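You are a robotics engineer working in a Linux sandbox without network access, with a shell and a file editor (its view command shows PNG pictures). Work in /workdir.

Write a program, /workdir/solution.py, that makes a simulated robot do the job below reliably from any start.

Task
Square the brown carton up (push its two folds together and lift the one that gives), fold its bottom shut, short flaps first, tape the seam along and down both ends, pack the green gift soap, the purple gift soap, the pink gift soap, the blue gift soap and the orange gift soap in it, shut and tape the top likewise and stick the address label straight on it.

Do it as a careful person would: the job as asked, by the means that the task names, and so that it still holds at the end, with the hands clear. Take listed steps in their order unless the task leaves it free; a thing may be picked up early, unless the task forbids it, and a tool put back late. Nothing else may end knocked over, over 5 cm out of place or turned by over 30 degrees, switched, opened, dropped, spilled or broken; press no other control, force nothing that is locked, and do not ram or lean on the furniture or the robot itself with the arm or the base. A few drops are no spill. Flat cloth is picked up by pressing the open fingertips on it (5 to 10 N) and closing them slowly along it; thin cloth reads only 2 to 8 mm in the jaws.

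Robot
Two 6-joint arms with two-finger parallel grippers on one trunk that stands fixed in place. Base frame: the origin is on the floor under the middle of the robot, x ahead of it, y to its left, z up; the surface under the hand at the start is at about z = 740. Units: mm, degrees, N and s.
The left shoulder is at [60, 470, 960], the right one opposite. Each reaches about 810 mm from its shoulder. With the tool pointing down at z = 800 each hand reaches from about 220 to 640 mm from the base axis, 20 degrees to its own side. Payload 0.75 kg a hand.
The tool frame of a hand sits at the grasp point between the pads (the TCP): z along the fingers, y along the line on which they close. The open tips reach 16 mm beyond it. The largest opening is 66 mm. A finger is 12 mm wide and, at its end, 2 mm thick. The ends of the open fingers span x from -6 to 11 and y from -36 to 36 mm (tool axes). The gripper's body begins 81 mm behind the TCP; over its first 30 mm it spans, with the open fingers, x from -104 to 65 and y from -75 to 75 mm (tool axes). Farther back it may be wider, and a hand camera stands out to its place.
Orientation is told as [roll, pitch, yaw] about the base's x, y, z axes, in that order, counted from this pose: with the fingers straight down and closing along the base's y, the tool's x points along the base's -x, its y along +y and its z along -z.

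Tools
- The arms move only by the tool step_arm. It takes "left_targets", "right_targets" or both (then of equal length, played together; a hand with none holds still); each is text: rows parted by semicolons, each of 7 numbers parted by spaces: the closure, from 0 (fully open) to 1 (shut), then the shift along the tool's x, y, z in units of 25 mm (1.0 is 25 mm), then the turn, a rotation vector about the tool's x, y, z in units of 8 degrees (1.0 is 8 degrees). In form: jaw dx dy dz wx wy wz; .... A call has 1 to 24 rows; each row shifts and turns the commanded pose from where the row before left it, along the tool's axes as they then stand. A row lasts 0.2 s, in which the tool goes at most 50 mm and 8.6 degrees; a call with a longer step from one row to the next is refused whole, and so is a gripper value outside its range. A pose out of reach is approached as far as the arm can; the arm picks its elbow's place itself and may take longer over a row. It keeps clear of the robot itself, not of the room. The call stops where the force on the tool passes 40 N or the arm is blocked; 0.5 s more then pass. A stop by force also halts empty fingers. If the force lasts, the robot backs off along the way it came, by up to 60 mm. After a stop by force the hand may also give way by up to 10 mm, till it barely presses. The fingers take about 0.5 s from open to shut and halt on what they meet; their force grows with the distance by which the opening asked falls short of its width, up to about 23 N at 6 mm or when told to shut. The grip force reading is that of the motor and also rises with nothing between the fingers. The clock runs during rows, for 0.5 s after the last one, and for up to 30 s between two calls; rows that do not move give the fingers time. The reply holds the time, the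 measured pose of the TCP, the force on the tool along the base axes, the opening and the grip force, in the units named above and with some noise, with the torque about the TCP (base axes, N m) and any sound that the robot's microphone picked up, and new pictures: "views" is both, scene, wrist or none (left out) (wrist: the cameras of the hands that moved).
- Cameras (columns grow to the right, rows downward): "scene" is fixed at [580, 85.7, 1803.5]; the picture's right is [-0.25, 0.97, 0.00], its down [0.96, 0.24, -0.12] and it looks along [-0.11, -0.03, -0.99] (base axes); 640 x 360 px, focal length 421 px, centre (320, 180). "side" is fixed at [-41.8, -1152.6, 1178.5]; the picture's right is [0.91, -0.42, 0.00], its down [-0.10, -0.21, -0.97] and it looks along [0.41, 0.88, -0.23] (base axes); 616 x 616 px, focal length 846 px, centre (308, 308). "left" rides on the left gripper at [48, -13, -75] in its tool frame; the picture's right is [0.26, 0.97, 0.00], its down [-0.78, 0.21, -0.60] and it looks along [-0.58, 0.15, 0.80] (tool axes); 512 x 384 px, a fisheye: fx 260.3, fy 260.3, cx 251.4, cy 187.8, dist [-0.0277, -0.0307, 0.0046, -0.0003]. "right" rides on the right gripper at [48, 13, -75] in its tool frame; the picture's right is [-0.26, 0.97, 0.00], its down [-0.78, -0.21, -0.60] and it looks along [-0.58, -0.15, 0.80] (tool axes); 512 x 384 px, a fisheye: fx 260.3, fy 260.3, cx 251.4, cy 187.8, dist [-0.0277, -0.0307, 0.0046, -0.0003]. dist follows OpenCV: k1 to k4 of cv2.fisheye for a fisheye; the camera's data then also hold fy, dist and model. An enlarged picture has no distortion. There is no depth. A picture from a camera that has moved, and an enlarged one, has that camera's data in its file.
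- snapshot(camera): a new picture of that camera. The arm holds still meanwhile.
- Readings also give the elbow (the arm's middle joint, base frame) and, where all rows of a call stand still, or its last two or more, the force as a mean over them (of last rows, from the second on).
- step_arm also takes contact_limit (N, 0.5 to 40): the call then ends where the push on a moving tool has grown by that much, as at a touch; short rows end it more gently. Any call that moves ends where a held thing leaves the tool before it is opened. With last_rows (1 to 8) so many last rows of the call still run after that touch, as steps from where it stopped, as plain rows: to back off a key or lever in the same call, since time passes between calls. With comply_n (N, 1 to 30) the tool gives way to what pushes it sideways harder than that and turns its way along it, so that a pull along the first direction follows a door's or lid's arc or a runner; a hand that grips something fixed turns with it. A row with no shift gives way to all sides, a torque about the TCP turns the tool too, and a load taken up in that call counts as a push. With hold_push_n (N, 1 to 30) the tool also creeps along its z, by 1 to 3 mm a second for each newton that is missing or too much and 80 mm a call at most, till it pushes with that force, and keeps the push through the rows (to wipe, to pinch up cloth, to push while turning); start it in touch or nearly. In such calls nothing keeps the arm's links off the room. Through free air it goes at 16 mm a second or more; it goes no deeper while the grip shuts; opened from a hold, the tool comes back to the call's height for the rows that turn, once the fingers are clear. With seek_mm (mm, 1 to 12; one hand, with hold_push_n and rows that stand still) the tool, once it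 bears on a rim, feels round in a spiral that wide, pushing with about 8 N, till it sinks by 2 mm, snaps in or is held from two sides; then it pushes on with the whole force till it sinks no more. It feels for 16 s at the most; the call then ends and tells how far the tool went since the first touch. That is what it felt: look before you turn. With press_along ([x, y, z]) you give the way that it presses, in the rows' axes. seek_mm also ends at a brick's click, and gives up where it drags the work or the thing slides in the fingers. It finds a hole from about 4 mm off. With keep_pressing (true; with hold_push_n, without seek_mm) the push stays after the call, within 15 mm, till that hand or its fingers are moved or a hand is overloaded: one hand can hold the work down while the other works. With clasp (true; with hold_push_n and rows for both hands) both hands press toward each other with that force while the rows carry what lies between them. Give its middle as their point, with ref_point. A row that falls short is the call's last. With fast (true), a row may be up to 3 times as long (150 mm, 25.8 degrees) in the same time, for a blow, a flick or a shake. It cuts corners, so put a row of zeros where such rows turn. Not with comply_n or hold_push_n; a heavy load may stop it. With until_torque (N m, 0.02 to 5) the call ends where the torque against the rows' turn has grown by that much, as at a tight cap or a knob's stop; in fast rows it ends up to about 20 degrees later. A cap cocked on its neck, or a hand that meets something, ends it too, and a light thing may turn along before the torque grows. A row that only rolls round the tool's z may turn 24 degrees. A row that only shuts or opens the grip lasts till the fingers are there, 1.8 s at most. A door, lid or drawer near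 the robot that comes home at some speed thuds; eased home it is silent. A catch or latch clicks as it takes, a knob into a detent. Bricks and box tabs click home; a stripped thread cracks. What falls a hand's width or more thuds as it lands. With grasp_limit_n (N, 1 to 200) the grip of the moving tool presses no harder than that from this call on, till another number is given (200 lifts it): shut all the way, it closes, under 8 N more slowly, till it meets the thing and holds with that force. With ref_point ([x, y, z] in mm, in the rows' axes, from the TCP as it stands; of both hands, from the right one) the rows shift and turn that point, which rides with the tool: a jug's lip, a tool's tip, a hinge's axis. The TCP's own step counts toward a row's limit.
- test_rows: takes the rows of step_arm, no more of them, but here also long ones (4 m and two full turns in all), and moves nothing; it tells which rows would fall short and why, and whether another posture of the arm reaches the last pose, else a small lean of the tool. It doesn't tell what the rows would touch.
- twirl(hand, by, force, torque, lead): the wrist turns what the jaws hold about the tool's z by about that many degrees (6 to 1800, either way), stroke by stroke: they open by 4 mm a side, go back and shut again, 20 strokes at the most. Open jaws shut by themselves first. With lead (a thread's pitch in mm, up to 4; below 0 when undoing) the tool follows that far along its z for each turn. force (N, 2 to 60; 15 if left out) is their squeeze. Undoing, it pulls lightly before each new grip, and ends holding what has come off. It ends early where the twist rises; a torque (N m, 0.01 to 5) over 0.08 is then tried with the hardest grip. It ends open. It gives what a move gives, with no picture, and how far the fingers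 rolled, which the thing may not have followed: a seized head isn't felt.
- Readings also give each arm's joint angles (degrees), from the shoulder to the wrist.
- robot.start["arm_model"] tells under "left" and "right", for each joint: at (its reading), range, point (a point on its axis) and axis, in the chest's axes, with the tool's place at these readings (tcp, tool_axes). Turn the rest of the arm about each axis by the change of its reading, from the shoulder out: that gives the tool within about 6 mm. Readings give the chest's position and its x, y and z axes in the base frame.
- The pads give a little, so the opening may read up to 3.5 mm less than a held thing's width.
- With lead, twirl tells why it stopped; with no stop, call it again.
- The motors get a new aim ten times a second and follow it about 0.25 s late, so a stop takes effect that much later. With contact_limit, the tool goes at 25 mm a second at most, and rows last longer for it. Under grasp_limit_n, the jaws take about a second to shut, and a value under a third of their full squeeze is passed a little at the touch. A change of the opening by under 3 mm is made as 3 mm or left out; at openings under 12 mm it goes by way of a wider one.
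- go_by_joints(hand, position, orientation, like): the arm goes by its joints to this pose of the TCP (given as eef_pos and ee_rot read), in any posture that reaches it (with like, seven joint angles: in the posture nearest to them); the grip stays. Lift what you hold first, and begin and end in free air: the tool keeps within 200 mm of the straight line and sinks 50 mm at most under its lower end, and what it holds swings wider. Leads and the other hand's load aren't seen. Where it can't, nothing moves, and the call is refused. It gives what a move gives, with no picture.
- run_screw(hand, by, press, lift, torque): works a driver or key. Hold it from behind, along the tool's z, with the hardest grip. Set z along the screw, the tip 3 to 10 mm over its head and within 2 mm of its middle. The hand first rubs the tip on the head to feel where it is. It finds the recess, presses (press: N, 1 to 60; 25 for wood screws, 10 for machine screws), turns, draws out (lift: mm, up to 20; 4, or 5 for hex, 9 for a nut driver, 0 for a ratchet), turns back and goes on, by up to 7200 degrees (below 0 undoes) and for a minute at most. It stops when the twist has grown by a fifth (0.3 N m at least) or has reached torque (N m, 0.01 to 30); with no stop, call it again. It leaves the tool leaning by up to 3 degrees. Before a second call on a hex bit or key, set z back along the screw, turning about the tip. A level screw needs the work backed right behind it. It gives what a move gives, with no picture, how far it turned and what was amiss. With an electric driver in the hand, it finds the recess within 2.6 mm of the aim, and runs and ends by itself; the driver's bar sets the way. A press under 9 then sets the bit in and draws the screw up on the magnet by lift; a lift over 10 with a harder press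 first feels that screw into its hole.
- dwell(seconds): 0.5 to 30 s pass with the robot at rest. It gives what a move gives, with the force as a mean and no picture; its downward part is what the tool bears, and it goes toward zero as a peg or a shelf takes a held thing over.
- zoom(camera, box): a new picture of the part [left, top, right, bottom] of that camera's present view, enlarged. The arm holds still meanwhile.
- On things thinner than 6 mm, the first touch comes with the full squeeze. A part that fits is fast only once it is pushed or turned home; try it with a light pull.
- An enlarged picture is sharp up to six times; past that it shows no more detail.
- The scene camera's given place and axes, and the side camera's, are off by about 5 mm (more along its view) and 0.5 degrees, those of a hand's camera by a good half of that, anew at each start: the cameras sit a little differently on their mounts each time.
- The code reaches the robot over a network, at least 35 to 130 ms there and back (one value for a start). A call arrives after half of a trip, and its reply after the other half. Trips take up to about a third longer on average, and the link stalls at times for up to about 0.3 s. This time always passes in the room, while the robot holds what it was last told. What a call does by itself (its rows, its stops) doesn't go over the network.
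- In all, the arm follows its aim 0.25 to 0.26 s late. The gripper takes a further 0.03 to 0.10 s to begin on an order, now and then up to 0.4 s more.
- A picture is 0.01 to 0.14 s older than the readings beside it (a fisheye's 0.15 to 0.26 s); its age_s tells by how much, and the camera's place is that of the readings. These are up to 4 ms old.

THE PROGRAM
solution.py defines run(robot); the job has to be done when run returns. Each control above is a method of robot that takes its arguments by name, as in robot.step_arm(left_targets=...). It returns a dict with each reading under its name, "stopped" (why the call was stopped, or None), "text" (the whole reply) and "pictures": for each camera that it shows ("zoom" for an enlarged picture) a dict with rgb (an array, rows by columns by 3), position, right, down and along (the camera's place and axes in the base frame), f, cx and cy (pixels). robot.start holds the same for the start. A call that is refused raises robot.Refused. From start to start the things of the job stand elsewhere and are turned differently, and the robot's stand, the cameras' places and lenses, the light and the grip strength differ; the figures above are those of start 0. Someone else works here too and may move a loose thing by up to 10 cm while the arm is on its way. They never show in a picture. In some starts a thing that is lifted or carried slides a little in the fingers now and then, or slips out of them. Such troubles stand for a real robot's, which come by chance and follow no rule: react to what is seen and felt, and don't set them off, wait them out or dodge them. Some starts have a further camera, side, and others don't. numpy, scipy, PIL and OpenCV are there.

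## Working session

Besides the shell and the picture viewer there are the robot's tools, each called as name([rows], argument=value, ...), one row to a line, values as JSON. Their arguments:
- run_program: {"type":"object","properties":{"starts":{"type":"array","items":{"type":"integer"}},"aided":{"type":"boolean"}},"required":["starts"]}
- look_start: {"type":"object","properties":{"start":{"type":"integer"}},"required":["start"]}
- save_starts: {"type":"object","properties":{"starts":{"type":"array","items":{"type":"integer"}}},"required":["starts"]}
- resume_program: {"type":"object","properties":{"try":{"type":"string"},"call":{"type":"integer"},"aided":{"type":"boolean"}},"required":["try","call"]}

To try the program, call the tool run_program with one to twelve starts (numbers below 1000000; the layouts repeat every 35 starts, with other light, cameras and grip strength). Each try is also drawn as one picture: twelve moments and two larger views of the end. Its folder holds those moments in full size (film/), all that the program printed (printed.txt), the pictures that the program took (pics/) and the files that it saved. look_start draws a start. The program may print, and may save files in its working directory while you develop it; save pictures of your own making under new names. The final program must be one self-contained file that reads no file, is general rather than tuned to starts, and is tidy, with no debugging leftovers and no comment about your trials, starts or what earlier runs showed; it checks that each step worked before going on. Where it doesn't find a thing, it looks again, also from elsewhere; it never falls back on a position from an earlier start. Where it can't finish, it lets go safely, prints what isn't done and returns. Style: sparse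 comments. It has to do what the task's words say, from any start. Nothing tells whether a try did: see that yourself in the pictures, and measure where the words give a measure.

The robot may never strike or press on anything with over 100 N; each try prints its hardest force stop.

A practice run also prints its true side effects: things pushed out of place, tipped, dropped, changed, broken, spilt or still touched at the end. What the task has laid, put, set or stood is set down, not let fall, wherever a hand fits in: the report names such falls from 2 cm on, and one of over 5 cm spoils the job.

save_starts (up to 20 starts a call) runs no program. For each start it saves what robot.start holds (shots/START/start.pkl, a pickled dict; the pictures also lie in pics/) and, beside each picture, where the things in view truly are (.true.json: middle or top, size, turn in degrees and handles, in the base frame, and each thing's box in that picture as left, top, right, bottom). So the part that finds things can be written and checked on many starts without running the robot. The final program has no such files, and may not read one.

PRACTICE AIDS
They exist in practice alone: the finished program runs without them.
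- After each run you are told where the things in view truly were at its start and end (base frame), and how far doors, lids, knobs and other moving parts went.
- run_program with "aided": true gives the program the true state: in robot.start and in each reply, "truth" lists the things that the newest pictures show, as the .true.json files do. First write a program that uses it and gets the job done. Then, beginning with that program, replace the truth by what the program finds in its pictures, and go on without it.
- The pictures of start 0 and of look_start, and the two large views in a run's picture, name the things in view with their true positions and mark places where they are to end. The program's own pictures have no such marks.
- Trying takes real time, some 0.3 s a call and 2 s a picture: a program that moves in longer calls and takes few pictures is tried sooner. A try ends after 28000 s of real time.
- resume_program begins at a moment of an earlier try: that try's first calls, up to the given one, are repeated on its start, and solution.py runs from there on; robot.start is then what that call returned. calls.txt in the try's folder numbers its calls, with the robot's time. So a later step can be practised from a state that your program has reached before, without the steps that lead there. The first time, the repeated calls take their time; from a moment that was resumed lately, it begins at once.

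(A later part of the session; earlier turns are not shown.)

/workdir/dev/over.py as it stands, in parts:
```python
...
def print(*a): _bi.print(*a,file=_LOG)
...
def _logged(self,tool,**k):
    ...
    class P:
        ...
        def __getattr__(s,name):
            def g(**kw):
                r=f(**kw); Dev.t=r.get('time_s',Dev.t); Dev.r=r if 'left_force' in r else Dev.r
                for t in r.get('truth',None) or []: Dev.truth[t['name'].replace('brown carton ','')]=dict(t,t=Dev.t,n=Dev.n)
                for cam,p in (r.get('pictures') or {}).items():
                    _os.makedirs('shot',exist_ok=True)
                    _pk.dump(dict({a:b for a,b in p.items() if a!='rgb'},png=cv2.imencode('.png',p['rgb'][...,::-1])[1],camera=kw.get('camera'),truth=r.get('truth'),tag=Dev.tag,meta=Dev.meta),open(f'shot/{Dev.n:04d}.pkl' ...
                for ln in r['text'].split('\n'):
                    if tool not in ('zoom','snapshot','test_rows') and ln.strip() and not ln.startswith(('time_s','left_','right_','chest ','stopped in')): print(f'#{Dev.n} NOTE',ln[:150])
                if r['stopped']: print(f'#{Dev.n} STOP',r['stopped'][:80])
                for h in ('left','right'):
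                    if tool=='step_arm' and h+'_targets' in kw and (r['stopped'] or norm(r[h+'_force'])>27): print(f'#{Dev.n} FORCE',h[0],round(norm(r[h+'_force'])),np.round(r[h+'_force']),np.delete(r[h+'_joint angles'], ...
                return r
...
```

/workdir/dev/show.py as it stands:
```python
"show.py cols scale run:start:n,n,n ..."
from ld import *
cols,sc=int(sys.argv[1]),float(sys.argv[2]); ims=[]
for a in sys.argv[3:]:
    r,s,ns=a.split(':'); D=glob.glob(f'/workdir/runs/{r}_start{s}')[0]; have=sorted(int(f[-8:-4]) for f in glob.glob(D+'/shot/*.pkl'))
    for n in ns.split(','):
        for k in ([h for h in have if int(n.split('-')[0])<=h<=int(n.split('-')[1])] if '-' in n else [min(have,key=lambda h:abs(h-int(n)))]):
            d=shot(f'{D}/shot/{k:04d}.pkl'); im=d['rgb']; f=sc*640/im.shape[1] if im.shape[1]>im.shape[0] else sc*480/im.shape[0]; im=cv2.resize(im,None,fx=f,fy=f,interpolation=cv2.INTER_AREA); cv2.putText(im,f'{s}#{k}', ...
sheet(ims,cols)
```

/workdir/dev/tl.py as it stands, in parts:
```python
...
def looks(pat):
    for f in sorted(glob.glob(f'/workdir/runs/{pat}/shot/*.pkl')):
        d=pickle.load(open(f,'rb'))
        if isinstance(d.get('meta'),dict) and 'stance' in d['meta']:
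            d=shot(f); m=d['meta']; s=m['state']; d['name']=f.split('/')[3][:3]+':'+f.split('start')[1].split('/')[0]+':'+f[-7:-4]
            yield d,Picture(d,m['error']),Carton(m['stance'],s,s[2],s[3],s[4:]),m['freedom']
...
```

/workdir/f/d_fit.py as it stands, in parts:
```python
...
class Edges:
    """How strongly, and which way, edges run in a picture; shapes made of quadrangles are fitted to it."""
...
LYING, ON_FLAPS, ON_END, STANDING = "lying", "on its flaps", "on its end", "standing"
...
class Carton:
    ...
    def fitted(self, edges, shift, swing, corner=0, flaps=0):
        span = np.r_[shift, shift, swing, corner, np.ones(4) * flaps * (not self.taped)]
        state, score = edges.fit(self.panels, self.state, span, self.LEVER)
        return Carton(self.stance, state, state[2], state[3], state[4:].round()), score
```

resume_program(try="120_start41", call=106)

```text
start 41: the program ran to its end; ended at 684 s after 267 calls; force stops 0; side effects: none; picture: runs/123_start41/film.png
truly, at the start (base frame, mm): brown carton middle [459.0, 7.0, 742.0], turned -76.0 degrees; green gift soap middle [695.0, 394.0, 764.0], turned -171.0 degrees; brown carton inside top [420.0, -3.0, 818.0], turned -76.0 degrees; purple gift soap middle [585.0, 383.0, 764.0], turned -178.0 degrees; pink gift soap middle [704.0, 310.0, 764.0], turned -176.0 degrees; blue gift soap middle [594.0, 298.0, 764.0], turned -169.0 degrees; orange gift soap middle [658.0, 219.0, 764.0], turned -172.0 degrees; address label middle [417.0, -476.0, 824.0], turned -91.0 degrees; brown carton left bottom flap middle [373.0, 21.0, 748.0], turned to 0.0 degrees (shut 90.0, open 0.0); brown carton front bottom flap middle [377.0, -14.0, 742.0], turned to 0.0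 degrees (shut 90.0, open 0.0); brown carton left wall middle [450.0, 41.0, 748.0], turned to 2.0 degrees (shut 90.0, open 0.0); brown carton back bottom flap middle [414.0, -159.0, 751.0], turned to 0.0 degrees (shut 90.0, open 0.0); brown carton back wall middle [496.0, -138.0, 751.0], turned to 178.0 degrees (shut 90.0, open 0.0); brown carton right bottom flap middle [427.0, -192.0, 744.0], turned to -0.0 degrees (shut 90.0, open 0.0); brown carton left top flap middle [527.0, 61.0, 748.0], turned to 0.0 degrees (shut 90.0, open 0.0); brown carton front top flap middle [540.0, 28.0, 742.0], turned to 0.0 degrees (shut 90.0, open 0.0)
truly, at the end (base frame, mm): brown carton middle [692.0, 398.0, 792.0], turned -13.0 degrees; green gift soap middle [695.0, 394.0, 764.0], turned -171.0 degrees; brown carton inside top [705.0, 361.0, 870.0], turned -13.0 degrees; purple gift soap middle [585.0, 383.0, 764.0], turned -178.0 degrees; pink gift soap middle [704.0, 310.0, 764.0], turned -176.0 degrees; blue gift soap middle [594.0, 298.0, 764.0], turned -169.0 degrees; orange gift soap middle [658.0, 219.0, 764.0], turned -172.0 degrees; address label middle [417.0, -476.0, 824.0], turned -91.0 degrees; label feeder middle [443.0, -477.0, 786.0], turned -91.0 degrees
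truly, parts that move: brown carton left bottom flap turns from 90 (shut) to 0 (open) degrees: 0 at the start, -3.8 to 0.4 on the way, -0.5 at the end; brown carton front bottom flap turns from 90 (shut) to 0 (open) degrees: 0 at the start, -0.8 to 4.3 on the way, 0.9 at the end; brown carton left wall turns from 90 (shut) to 0 (open) degrees: 2 at the start, 2 to 7 on the way, 2 at the end; brown carton back bottom flap turns from 90 (shut) to 0 (open) degrees: 0 at the start, -3.9 to 0.6 on the way, -0.2 at the end; brown carton back wall turns from 90 (shut) to 0 (open) degrees: 178 at the start, 173 to 178 on the way, 178 at the end; brown carton right bottom flap turns from 90 (shut) to 0 (open) degrees: -0 at the start, -0.2 to 4.1 on the way, 0.1 at the end; brown carton left top flap turns from 90 (shut) to 0 (open) degrees: 0 at the start, 0 to 0.8 on the way, 0.8 at the end; brown carton front top flap turns from 90 (shut) to 0 (open) degrees: 0 at the start, -0.6 to 0.1 on the way, -0.6 at the end
```

```bash
cd /workdir && grep -E "PIN|FAILED" runs/123_start41/log.txt | cut -c1-200; grep NOTE runs/123_start41/log.txt | cut -d' ' -f3- | sed 's/[0-9.]\+/N/g' | sort | uniq -c | sort -rn | head
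```

```text
#168 PIN (0, 0, 44, 0) 6.9 -116.3,3.1 -112.8,0.1 -113.5,-0.5 [ 2.  0. 14.] -114.6,-0.5 -114.8,-0.6 -114.8,-0.6 F16 lag [ 1. -1.  2.]
#206 PIN (0, 0, 44, 3) 6.6 -117.0,2.7 -113.7,0.5 -113.8,-0.1 [-2. -2. 17.] -115.2,-0.1 -115.1,-0.3 -115.1,-0.3 F16 lag [ 1.  0. -0.]
#257 PIN (0, 0, 41, 0) 6.7 -116.6,3.0 -113.7,0.4 -114.3,-0.1 [ 2. -0. 16.] -115.7,-0.1 -116.0,-0.7 -116.0,-0.7 F15 lag [-1. -2.  1.]
#343 PIN (0, 0, 41, 3) -3.9 -122.2,7.7 -119.8,7.7 -120.0,7.9 [  3. -10.   3.] -120.0,7.9 -119.8,7.5 -120.1,7.8 F5 lag [  4. -11.   2.]
#371 FAILED Trouble('the carton was not found') ['attempt:1121', 'told:1894', 'square:1981', 'look:1821', 'look:1152']
    172 left joints allow a turn about the tool's z of: [N, -N]
    117 right joints allow a turn about the tool's z of: [N, -N]
      2 heard: thud
```

```bash
cd /workdir && sed -i "s/'chest ','stopped in'))/'chest ','stopped in','left joints allow','right joints allow'))/" dev/over.py; grep -v "joints allow" runs/123_start41/log.txt | sed -n '/#257/,$p' | sed -E 's/felt (left|right) .* ([^ ]+ [^ ]+)$/felt \1 \2/' | cut -c1-130; cd dev; python3 show.py 4 0.6 123:41:258-372
```

```text
#257 PIN (0, 0, 41, 0) 6.7 -116.6,3.0 -113.7,0.4 -114.3,-0.1 [ 2. -0. 16.] -115.7,-0.1 -116.0,-0.7 -116.0,-0.7 F15 lag [-1. -2.  1
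#261 look lying [554 -23   0   2   0   0   0   0] moved [ 68 -54   1]  w? b[? ? ? ?] t[? ? ? ?]
#263 NOTE heard: thud
#277 look lying [554 -23   0   2   0   0   0   0] moved [ 74 -42   0]  w? b[? ? ? ?] t[? ? ? ?]
#292 look lying [554 -23   0   2   0   0   0   0] moved [ 74 -42   0]  w? b[? ? ? ?] t[? ? ? ?]
#308 look lying [554 -23   0   2   0   0   0   0] moved [ 74 -42   0]  w? b[? ? ? ?] t[? ? ? ?]
#327 felt left 4.9/5 4.1/10
#333 FORCE l 28 [-13.  16.  20.] [ 68.  64.  56. -61.  50.  11.] ['square', 'xpin']
#335 look lying [554 -23   0   2   0   0   0   0] moved [0 0 0]  w? b[? ? ? ?] t[? ? ? ?]
#339 FORCE r 28 [-17.  -8.  21.] [ 13.  33. 106.  47.  41. -22.] ['xpin', 'go', 'trim']
#340 FORCE r 28 [-16.  -7.  21.] [ 13.  33. 106.  47.  41. -22.] ['xpin', 'go', 'trim']
#341 FORCE r 31 [-15. -14.  23.] [ 14.  34. 105.  47.  40. -19.] ['square', 'xpin']
#343 PIN (0, 0, 41, 3) -3.9 -122.2,7.7 -119.8,7.7 -120.0,7.9 [  3. -10.   3.] -120.0,7.9 -119.8,7.5 -120.1,7.8 F5 lag [  4. -11.  
#347 look lying [554 -23   0   2   0   0   0   0] moved [0 1 0]  w? b[? ? ? ?] t[? ? ? ?]
#368 TROUBLE the carton was not found ['square:1981', 'look:1821', 'look:1152', 'find:629'] l[ 242.  693. 1138.] gap0.0 r[ 228. -6
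#370 w? b[? ? ? ?] t[? ? ? ?]
#371 FAILED Trouble('the carton was not found') ['attempt:1121', 'told:1894', 'square:1981', 'look:1821', 'look:1152']
#373 w? b[? ? ? ?] t[? ? ? ?]
```

View /workdir/v/a.png

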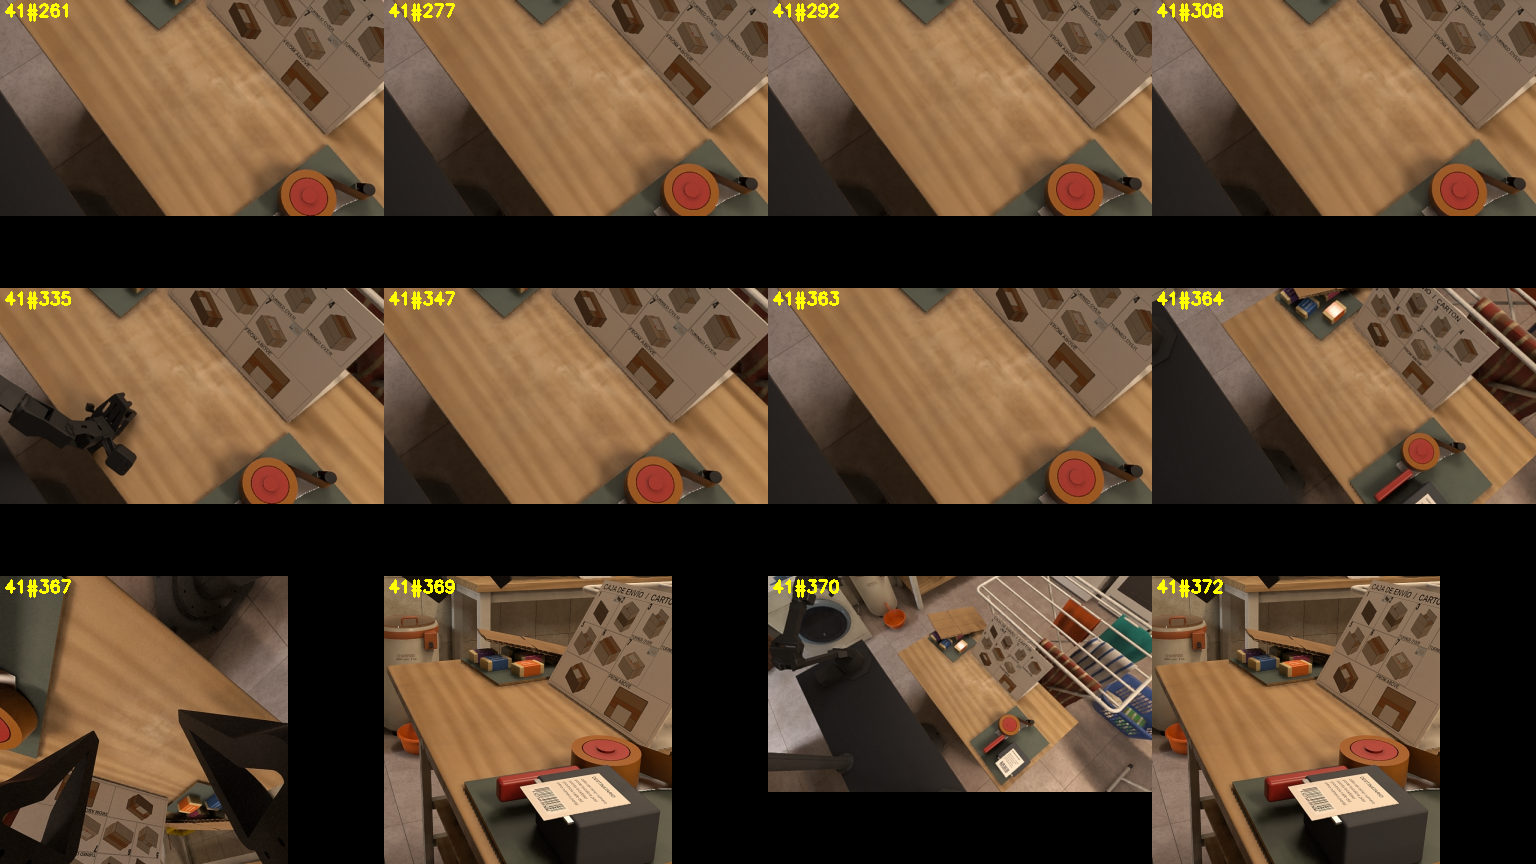

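```bash
cd /workdir/dev && sed -n 12,30p tl.py; cat > t_sc.py <<'EOF'
from tl import *
import collections
S=collections.defaultdict(list)
for pat in sys.argv[1:]:
  for d,p,e,fr in looks(pat):
    E=Edges(p,e.middle); c,s=max([e.fitted(E,20,10,**fr)]+([e.fitted(E,130,35)[0].fitted(E,8,4,**fr)] if '123' in pat or e.stance==LYING else []),key=lambda x:x[1])
    S[(d['name'].rsplit(':',1)[0],e.stance)].append(round(s*100))
for k,v in S.items(): print(k,sorted(v)[:9],max(v))
EOF
export OMP_NUM_THREADS=1; python3 t_sc.py '123*' '120_start41' '120_start67' > /tmp/o1 & python3 t_sc.py '120_start42' '120_start61' '120_start68' '115_start64' '111_start55' > /tmp/o2; wait; cat /tmp/o1 /tmp/o2
```

```text
        if isinstance(d.get('meta'),dict) and 'stance' in d['meta']:
            d=shot(f); m=d['meta']; s=m['state']; d['name']=f.split('/')[3][:3]+':'+f.split('start')[1].split('/')[0]+':'+f[-7:-4]
            yield d,Picture(d,m['error']),Carton(m['stance'],s,s[2],s[3],s[4:]),m['freedom']
if __name__=='__main__':
    for n in (309,313):
        T=truth(shot(f'/workdir/runs/107_start5/shot/{n:04d}.pkl')); print(n,{k[:5]:(v['centre'],v['yaw']) for k,v in T.items() if 'gift' in k})
    for d,p,e,fr in looks('107*'):
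        if 'pack' in d['tag'] or e.corner<5: continue
        E=Edges(p,e.middle); near,s=e.fitted(E,20,10,**fr); far,r=e.fitted(E,130,35); m=tmid(truth(d))
        print(d['name'],e.stance[:8],e.flaps.round(),'%.2f %.2f'%(s,r),(far.top-near.top)[:2].round(),'' if m is None else (m-near.middle)[:2].round())
('123:41', 'lying') [17, 19, 19, 23, 24, 24, 24, 24, 24] 55
('120:41', 'lying') [18, 52, 52, 53, 54, 54, 55, 55, 55] 56
('120:41', 'on its flaps') [43, 44, 46, 48] 48
('120:41', 'on its end') [56] 56
('120:41', 'standing') [42, 42, 46, 47, 52, 52, 53, 54, 54] 56
('120:67', 'lying') [44, 47, 51, 54] 54
('120:67', 'on its flaps') [39, 40, 41, 44] 44
('120:67', 'on its end') [48] 48
('120:67', 'standing') [41, 41, 41, 41, 44, 44, 45, 45, 46] 48
('120:42', 'lying') [45, 49, 50, 58] 58
('120:42', 'on its flaps') [50, 51, 54, 55] 55
('120:42', 'on its end') [49] 49
('120:42', 'standing') [49, 50, 50, 50, 50, 51, 53, 54, 55] 59
('120:61', 'lying') [39, 41, 42, 57] 57
('120:61', 'on its flaps') [48, 48, 50, 56] 56
('120:61', 'on its end') [45] 45
('120:61', 'standing') [45, 45, 47, 49, 49, 50, 50, 52, 52] 56
('120:68', 'lying') [36, 38, 39, 39, 48] 48
('120:68', 'on its flaps') [4, 5, 39, 42, 45] 45
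('115:64', 'lying') [24, 42, 43, 47] 47
('111:55', 'lying') [37, 40, 40, 41, 54] 54
('111:55', 'on its flaps') [47, 47, 48, 48, 49] 49
('111:55', 'on its end') [48] 48
('111:55', 'standing') [51, 52, 53, 54, 54, 54, 55, 55, 55] 57
```

```bash
cd /workdir && wc -l f/*.py && cat f/b_arm.py
```

```text
  141 f/a_geo.py
  399 f/b_arm.py
  150 f/c_pic.py
  156 f/d_fit.py
  107 f/e_see.py
  139 f/f_gun.py
  383 f/g_job.py
  285 f/h_job.py
   14 f/i_run.py
 1774 total
# -------------------------------------------------------------------------------------------- arms

JOINT_RANGE = np.array([[-175, 175], [-104, 70], [2, 178], [-175, 175], [-105, 126], [-175, 175]], float)
STIFFNESS = vec(77, 477, 409, 18, 67, 19)           # N m / rad
SAG = vec(0, .11, .1, .6, .35, 0)                   # degrees / N m
STICTION = vec(.13, .29, .2, .18, .24, .13)         # degrees
STICTION_LOADED = vec(0, .055, .045, 0, 0, 0)       # degrees / N m
UPPER_ARM, FOREARM, HAND = vec(60, 0, 300), 300, 199.7
REACH = 558                                         # shoulder to wrist; farther out the joints bind
TIP = vec(0, 0, 16)
HAND_OUTLINE = np.array([(x, side * y, z) for side in (-1, 1) for x, y, z in (
    (0, 36, 16), (25, 75, -73), (-25, 75, -73), (25, 75, -98), (-25, 75, -98), (65, 25, -70),
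    (-110, 25, -96), (-110, 25, -138), (-45, 35, -200), *((36, 35, -back) for back in range(125, 201, 15)))], float)
CLUTTER_TOP = 850
DECK_FRONT, DECK_TOP = 181, 842


class Row(NamedTuple):
    """Joint angles that are wanted, and those that must be ordered to get them from soft joints."""
    wanted: np.ndarray
    ordered: np.ndarray
    jaw: float
    push: np.ndarray
    slack: np.ndarray


def margin(q):
    return np.minimum(q - JOINT_RANGE[:, 0], JOINT_RANGE[:, 1] - q).min()


class Arm:
    def __init__(self, rig, name):
        self.rig, self.name = rig, name
        self.side = 1 if name == "right" else -1
        self.shoulder = vec(60, -470 * self.side, 960)
        self.zero = np.zeros(6)     # how far the joints truly stand from their readings
        self.bias = np.zeros(6)
        self.busy = False
        self.empty()
        self.read(rig.robot.start)
        self.rest(0)

    def empty(self):
        self.tip, self.load, self.held = TIP, 0, np.zeros((0, 3))

    def pose(self, q):
        tcp, rot, _ = self.forward(q)
        return To(tcp + rot @ self.tip, rot, self.row.jaw, self.row.push)

    @property
    def at(self):
        return self.pose(self.q).at

    @property
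    def rot(self):
        return self.pose(self.q).rot

    @property
    def goal(self):
        return self.pose(self.row.wanted)

    @property
    def lag(self):
        return self.goal.at - self.at

    def read(self, reply):
        rot = Rotation.from_euler("xyz", reply[self.name + "_ee_rot"], True).as_matrix() @ FINGERS_DOWN
        self.gap, self.force = reply[self.name + "_finger_gap"], reply[self.name + "_force"]
        self.q = np.delete(vec(*reply[self.name + "_joint angles"]), 2)
        for q in self.inverse(To(reply[self.name + "_eef_pos"] + rot @ self.tip, rot)):
            finer = wrap(q + self.zero)
            if abs(finer[4]) > 8 and np.abs(finer - self.q).max() < 5:
                self.q = finer

    def rest(self, jaw):
        self.row, self.synced = Row(self.q, self.q, jaw, ZERO, np.zeros(6)), False

    def forward(self, q):
        """The TCP, the tool's axes, and a point and an axis for each joint."""
        s, q = self.side, q + self.zero
        waist = rot_z(s * q[0])
        forearm = waist @ rot_y(q[1] + q[2])
        rolled = forearm @ rot_z(s * q[3])
        rot = rolled @ rot_y(q[4]) @ rot_z(s * q[5])
        shoulder = self.shoulder
        elbow = shoulder + waist @ rot_y(q[1]) @ UPPER_ARM
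        wrist = elbow + FOREARM * forearm[:, 2]
        points = np.array([shoulder, shoulder, elbow, wrist, wrist, wrist])
        axes = np.array([s * UP, waist[:, 1], waist[:, 1], s * forearm[:, 2], rolled[:, 1], s * rot[:, 2]])
        return wrist + HAND * rot[:, 2], rot, (points, axes)

    def wrist(self, pose):
        return pose.at - pose.rot @ (self.tip + HAND * UP) - self.shoulder

    def eased(self, pose):
        """The pose, with the hand leant back about its working point as far as the arm's reach asks."""
        wrist, point = self.wrist(pose), pose.at - self.shoulder
        if norm(wrist) <= REACH:
            return pose
        hand, distance = norm(point - wrist), norm(point)
        lean = (acos(unit(point - wrist) @ unit(point))
                - acos((hand ** 2 + distance ** 2 - REACH ** 2) / (2 * hand * distance)))
        return pose._replace(rot=turn(unit(np.cross(wrist, point)), -min(lean, 35)) @ pose.rot)

    def inverse(self, pose):
        """The joint angles for a pose, with the wrist bent either way."""
        wrist, upper, crank = self.wrist(pose), norm(UPPER_ARM), atan(UPPER_ARM[0], UPPER_ARM[2])
        span = norm(wrist)
        if span > upper + FOREARM - 1:
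            return []
        waist = bearing(wrist)
        lean = acos(wrist[2] / span) - acos((upper ** 2 + span ** 2 - FOREARM ** 2) / (2 * upper * span))
        bend = acos((span ** 2 - upper ** 2 - FOREARM ** 2) / (2 * upper * FOREARM))
        w = (rot_z(waist) @ rot_y(lean + bend)).T @ pose.rot
        return [wrap(vec(self.side * waist, lean - crank, bend + crank, self.side * atan(s * w[1, 2], s * w[0, 2]),
                         s * acos(w[2, 2]), self.side * atan(s * w[2, 1], -s * w[2, 0])) - self.zero) for s in (1, -1)]

    def track(self, poses, q):
        """Joint angles along poses, going on from q without regard to the joints' ranges."""
        path = []
        for pose in poses:
            steps = [wrap(other - q) for other in self.inverse(self.eased(pose))]
            if not steps:
                raise Trouble(f"the {self.name} hand cannot reach {pose.at.round()}")
            q = q + min(steps, key=lambda step: np.abs(step).max())
            path.append(q)

    def postures(self, poses):
        """For each way to bend the wrist: its least margin along poses, and its angles at the first."""
        poses = [pose.pushing(ZERO) for pose in poses]
        fine = poses[:1] + [a.toward(b, t) for a, b in zip(poses, poses[1:]) for t in (.25, .5, .75, 1)]
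        if any(not self.inverse(self.eased(pose)) for pose in fine):
            return []
        paths = [self.track(fine, q) for q in self.inverse(self.eased(poses[0]))]
        return [(min(min(margin(q), 2 * abs(q[4])) for q in path), path[0]) for path in paths]

    def jacobian(self, q):
        tcp, rot, (points, axes) = self.forward(q)
        return np.cross(axes, tcp + rot @ self.tip - points).T / 1000

    def gravity(self, q):
        tcp, rot, (points, axes) = self.forward(q)
        shoulder, elbow, wrist = points[1:4]
        masses = ((1, .8, shoulder + .8 * (elbow - shoulder)), (2, 1.1, (elbow + wrist) / 2),
                  (5, 1.1, wrist + 90 * rot[:, 2]), (5, self.load, tcp + 60 * rot[:, 2]))
        return sum(9.81e-3 * kg * np.cross(centre - points, axes)[:, 2] * (np.arange(6) <= last)
                   for last, kg, centre in masses)

    def rows(self, steps):
        """Turn (angles, jaw, push) steps into rows that make up for sag, friction and the push."""
        last, rows = self.row, []
        for q, jaw, push in steps:
            if margin(q) < 0 or np.abs(q - last.wanted).max() > 60:
                raise Trouble(f"the {self.name} wrist cannot turn that way")
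            slack, weight = np.clip(last.slack + (q - last.wanted) / .04, -1, 1), self.gravity(q)
            ordered = (q + self.bias - SAG * weight + (STICTION + STICTION_LOADED * np.abs(weight)) * slack
                       + np.degrees(self.jacobian(q).T @ push / STIFFNESS))
            count = self.count(last.ordered, ordered, 48, 8.4)
            rows += [Row(q, part, jaw, push, slack) for part in np.linspace(last.ordered, ordered, count + 1)[1:]]
            last = rows[-1]
        return rows

    def count(self, first, last, shift, angle):
        """How many rows a move by the joints needs to keep each within a shift and a turn."""
        parts = 1 + int(np.abs(last - first).max() / 10)
        poses = [self.forward(q - self.zero) for q in np.linspace(first, last, parts + 1)]
        return 1 + int(parts * max(max(norm(b[0] - a[0]) / shift, norm(turn_between(a[1], b[1])) / angle)
                                   for a, b in zip(poses, poses[1:])))

    def spell(self, rows):
        poses = [self.forward(row.ordered - self.zero) for row in [self.row] + rows]
        return ";".join(" ".join(f"{value:.5f}" for value in (
            row.jaw, *a[1].T @ (b[0] - a[0]) / 25, *turn_between(a[1], b[1]) / 8))
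            for row, a, b in zip(rows, poses, poses[1:]))

    def sweep(self, postures, speed=220):
        steps, last = [], self.row.wanted
        for q in postures:
            count = max(self.count(last, q, speed * .2, 7.8), int(np.abs(q - last).max() / 14) + 1)
            steps += [(part, self.row.jaw, ZERO) for part in np.linspace(last, q, count + 1)[1:]]
            last = q
        return steps

    def jump(self, wanted, ordered):
        tcp, rot, _ = self.forward(ordered - self.zero)
        self.rig.call("go_by_joints", hand=self.name, position=tcp.tolist(),
                      orientation=Rotation.from_matrix(rot @ FINGERS_DOWN).as_euler("xyz", True).tolist(),
                      like=np.insert(ordered, 2, 0).tolist())
        self.row, self.synced = self.row._replace(wanted=wanted, ordered=ordered), True

    def sync(self):
        """After a stop the robot's aim is only roughly known, and rows count from it."""
        if not self.synced:
            self.jump(self.row.wanted, self.row.ordered)

    def outline(self, q):
        tcp, rot, _ = self.forward(q)
        return tcp + np.vstack([HAND_OUTLINE, self.held]) @ rot.T

    def clears_deck(self, pose):
        """The robot keeps the hand off its own deck, and goes by its readings in that."""
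        points = self.outline(self.posture(pose) - self.zero)
        return not any((points[:, 0] < DECK_FRONT) & (points[:, 2] < DECK_TOP))

    def is_free(self, q):
        points = self.outline(q)
        other = self.rig.left if self is self.rig.right else self.rig.right
        elbow, wrist = other.forward(other.q)[2][0][2:4]
        links = np.vstack([np.linspace(elbow, wrist, 5), other.outline(other.q)])
        return (points[:, 2] > self.rig.floor(points)).all() and norm(points[:, None] - links, axis=2).min() > 55

    def route(self, goal):
        """Postures that lead to `goal`, raised at the shoulder just enough to pass over everything."""
        for lifts in sorted(product(range(0, 73, 8), repeat=2), key=lambda pair: sum(pair) + max(pair) / 2):
            vias = [np.maximum(q - vec(0, lift, 0, 0, 0, 0), np.minimum(q, JOINT_RANGE[:, 0] + 25))
                    for q, lift in zip((self.row.wanted, goal), lifts)]
            if all(map(self.is_free, vias)) and all(map(self.is_free, np.linspace(*vias, 30))):
                return vias + [goal]
        raise Trouble(f"the {self.name} arm has no free way")

    def glide(self, postures):
        """Go through postures by the joints. Rows cannot pass a straight wrist, so that is jumped over."""
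        self.bias, pending, last = np.zeros(6), [], self.row.wanted
        self.sync()
        for q in postures:
            if last[4] * q[4] < 0:
                before, after = (last + (q - last) * np.clip((abs(last[4]) + d) / abs(q - last)[4], 0, 1)
                                 for d in (-14, 14))
                self.rig.play({self: self.sweep(pending + [before])})
                self.jump(after, after)
                pending = []
            pending.append(q)
            last = q
        self.rig.play({self: self.sweep(pending)})

    def posture(self, *poses):
        """The joint angles for the first pose that serve the later ones best."""
        choices = [(least, q) for least, q in self.postures(poses) if least > 0]
        if not choices:
            raise Trouble(f"the {self.name} hand cannot reach {poses[0].at.round()} and on")
        return max(choices, key=lambda c: min(c[0], 25) - np.abs(c[1] - self.q).max() / 50 + 4 * (c[1][4] > 0))[1]

    def travel(self, *poses):
        if poses[0].jaw is not None:
            self.row = self.row._replace(jaw=poses[0].jaw)
        self.glide(self.route(self.posture(*poses)))

    def approach(self, start, *later, back=UP * 70):
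        self.travel(start.by(back), start, *later)
        self.go(start)

    def move(self, *way, **options):
        self.rig.move({self: way}, **options)

    def shift(self, *shifts, **options):
        start = self.goal.at
        self.move(*(To(start + total, push=ZERO) for total in np.cumsum(shifts, axis=0)), **options)

    def go(self, *way, **options):
        self.move(*way, **options)
        self.rig.trim(self)

    def grip(self, jaw, rows=3, **options):
        self.rig.play({self: [(self.row.wanted, jaw, self.row.push)] * rows}, **options)

    def lower(self, goal):
        """Go down in short moves, so that what is in the way is noticed before it is pressed hard."""
        start = self.goal
        for part in np.linspace(0, 1, int(norm(goal.at - start.at) / 8) + 2)[1:]:
            self.move(start.toward(start.then(goal), part), speed=25)
            if self.lag[2] < -4.5:
                raise Trouble(f"something is in the {self.name} hand's way")

    def feel(self, reach, step=1.5):
        """Creep down until more than the joints' friction holds the hand back; give the height at which it rests."""
        start, forces = self.goal.at, []
        for depth in np.arange(step, reach + 2 * step, step):
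            self.move(To(start - UP * depth), speed=20)
            if len(forces) > 2 and self.force[2] > 1.2 * np.median(forces) + 4:
                return self.at[2]
            forces.append(self.force[2])
        raise Trouble(f"the {self.name} hand felt nothing")

    def press(self, force):
        """Bear on what the hand touches, with every joint's friction taken up the way that it pushes."""
        self.row = self.row._replace(wanted=self.q, slack=np.clip(self.jacobian(self.q).T @ force / .3, -1, 1))
        self.move(To(push=force), To())

    def let_go(self):
        """Set down what is still held, except the sticky label, and draw back."""
        with suppress(Trouble):
            if self.load and self.gap > 1:
                self.feel(self.at[2] - TABLE, 4)
        self.tip, self.load, self.busy = TIP, 0, False
        with suppress(Trouble):
            if self.gap > 1 and not len(self.held):
                self.grip(max(.75 - self.gap / 66, 0), grasp_limit_n=200)
            if self.at[2] < 1000:
                self.shift(-40 * self.rot[:, 2], UP * 80)


class Rig:
    """Both arms, and the room that they have to keep clear of."""

    def __init__(self, robot):
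        self.robot, self.sounds = robot, []
        self.left, self.right = self.arms = Arm(self, "left"), Arm(self, "right")
        self.card, self.carton = Thing(vec(540, 0, TABLE), 0), None

    def floor(self, points):
        """How high a travelling hand must stay over these places."""
        floor = np.clip(TABLE + 1.6 * (self.card.ahead(points) + 40), CLUTTER_TOP, 1040)
        if self.carton is not None:
            floor = np.maximum(floor, self.carton.roof(points))
        return floor

    def call(self, tool, **options):
        try:
            reply = getattr(self.robot, tool)(**options)
        except self.robot.Refused as refusal:
            raise Trouble(f"{tool} was refused: {refusal}") from None
        for line in reply["text"].splitlines():
            if line.startswith("heard:"):
                self.sounds += line[6:].replace(",", " ").split()
        for arm in self.arms if "left_eef_pos" in reply else ():
            arm.read(reply)
            if reply["stopped"]:
                arm.rest(arm.row.jaw)
            if arm.name + " hand out of reach" in reply["text"]:
                arm.synced = False
        if reply["stopped"]:
            raise Trouble(reply["stopped"])
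        return reply

    def play(self, paths, **options):
        paths = {arm: arm.rows(steps) for arm, steps in paths.items()}
        count = max(map(len, paths.values()))
        for first in range(0, count, 24):
            targets = {}
            for arm, rows in paths.items():
                rows = (rows + rows[-1:] * count)[first:min(first + 24, count)]
                targets[arm.name + "_targets"], arm.row = arm.spell(rows), rows[-1]
            self.call("step_arm", views="none", **targets, **options)

    def move(self, ways, speed=100, spin=38, **options):
        """Take the hands through their waypoints on straight lines, in step with each other."""
        now, poses = {arm: arm.goal for arm in ways}, {arm: [] for arm in ways}
        for stage in zip_longest(*ways.values(), fillvalue=To()):
            legs = {arm: (now[arm], now[arm].then(way)) for arm, way in zip(ways, stage)}
            count = int(np.ceil(max(max(5 * norm(b.at - a.at) / speed, 5 * norm(turn_between(a.rot, b.rot)) / spin,
                                        norm(b.push - a.push) / 3, 1) for a, b in legs.values())))
            for arm, (start, end) in legs.items():
                poses[arm] += [start.toward(end, (i + 1) / count) for i in range(count)]
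                now[arm] = end
        self.play({arm: [(q, pose.jaw, pose.push) for q, pose in zip(arm.track(path, arm.row.wanted), path)]
                   for arm, path in poses.items()}, **options)

    def trim(self, *arms):
        """Work off what is left of the hands' lag in free air."""
        for _ in range(2):
            arms = [arm for arm in arms if norm(arm.lag) > 1]
            for arm in arms:
                error, slack = arm.row.wanted - arm.q, arm.row.slack
                off = np.abs(error) > .05
                arm.bias = np.clip(arm.bias + .7 * error * off * (np.abs(slack) > .99), -.35, .35)
                arm.row = arm.row._replace(slack=np.where(off, np.sign(error), slack))
            if arms:
                self.move({arm: [To()] * 2 for arm in arms})

    def follow(self, ways, tolerance=5, tries=3, most=12):
        """Like move, against a resistance: the push grows with the lag, up to `most` each way."""
        for stage in zip(*ways.values()):
            for _ in range(tries):
                steps = {}
                for arm, way in zip(ways, stage):
                    jacobian = arm.jacobian(arm.q)
                    give, axes = np.linalg.eigh(1000 * (jacobian / STIFFNESS) @ jacobian.T)
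                    push = axes.T @ arm.row.push + .7 * np.minimum(1 / give, 1.2) * (axes.T @ arm.lag)
                    steps[arm] = [way.pushing(axes @ np.clip(push, -most, most))]
                self.move(steps, speed=60)
                if all(norm(arm.lag) < tolerance for arm in ways):
                    break

    def wait(self, seconds):
        self.call("dwell", seconds=seconds)

    def tuck(self, *arms):
        """Fold arms away, out of the scene camera's sight and each other's way."""
        routes = {}
        for arm in arms or [arm for arm in self.arms if not arm.busy]:
            goal = np.r_[-50, -45, 122, arm.row.wanted[3:]]
            if np.abs(goal - arm.row.wanted).max() > 1:
                arm.sync()
                arm.bias, routes[arm] = np.zeros(6), arm.sweep(arm.route(goal), speed=235)
        if routes:
            self.play(routes)
```

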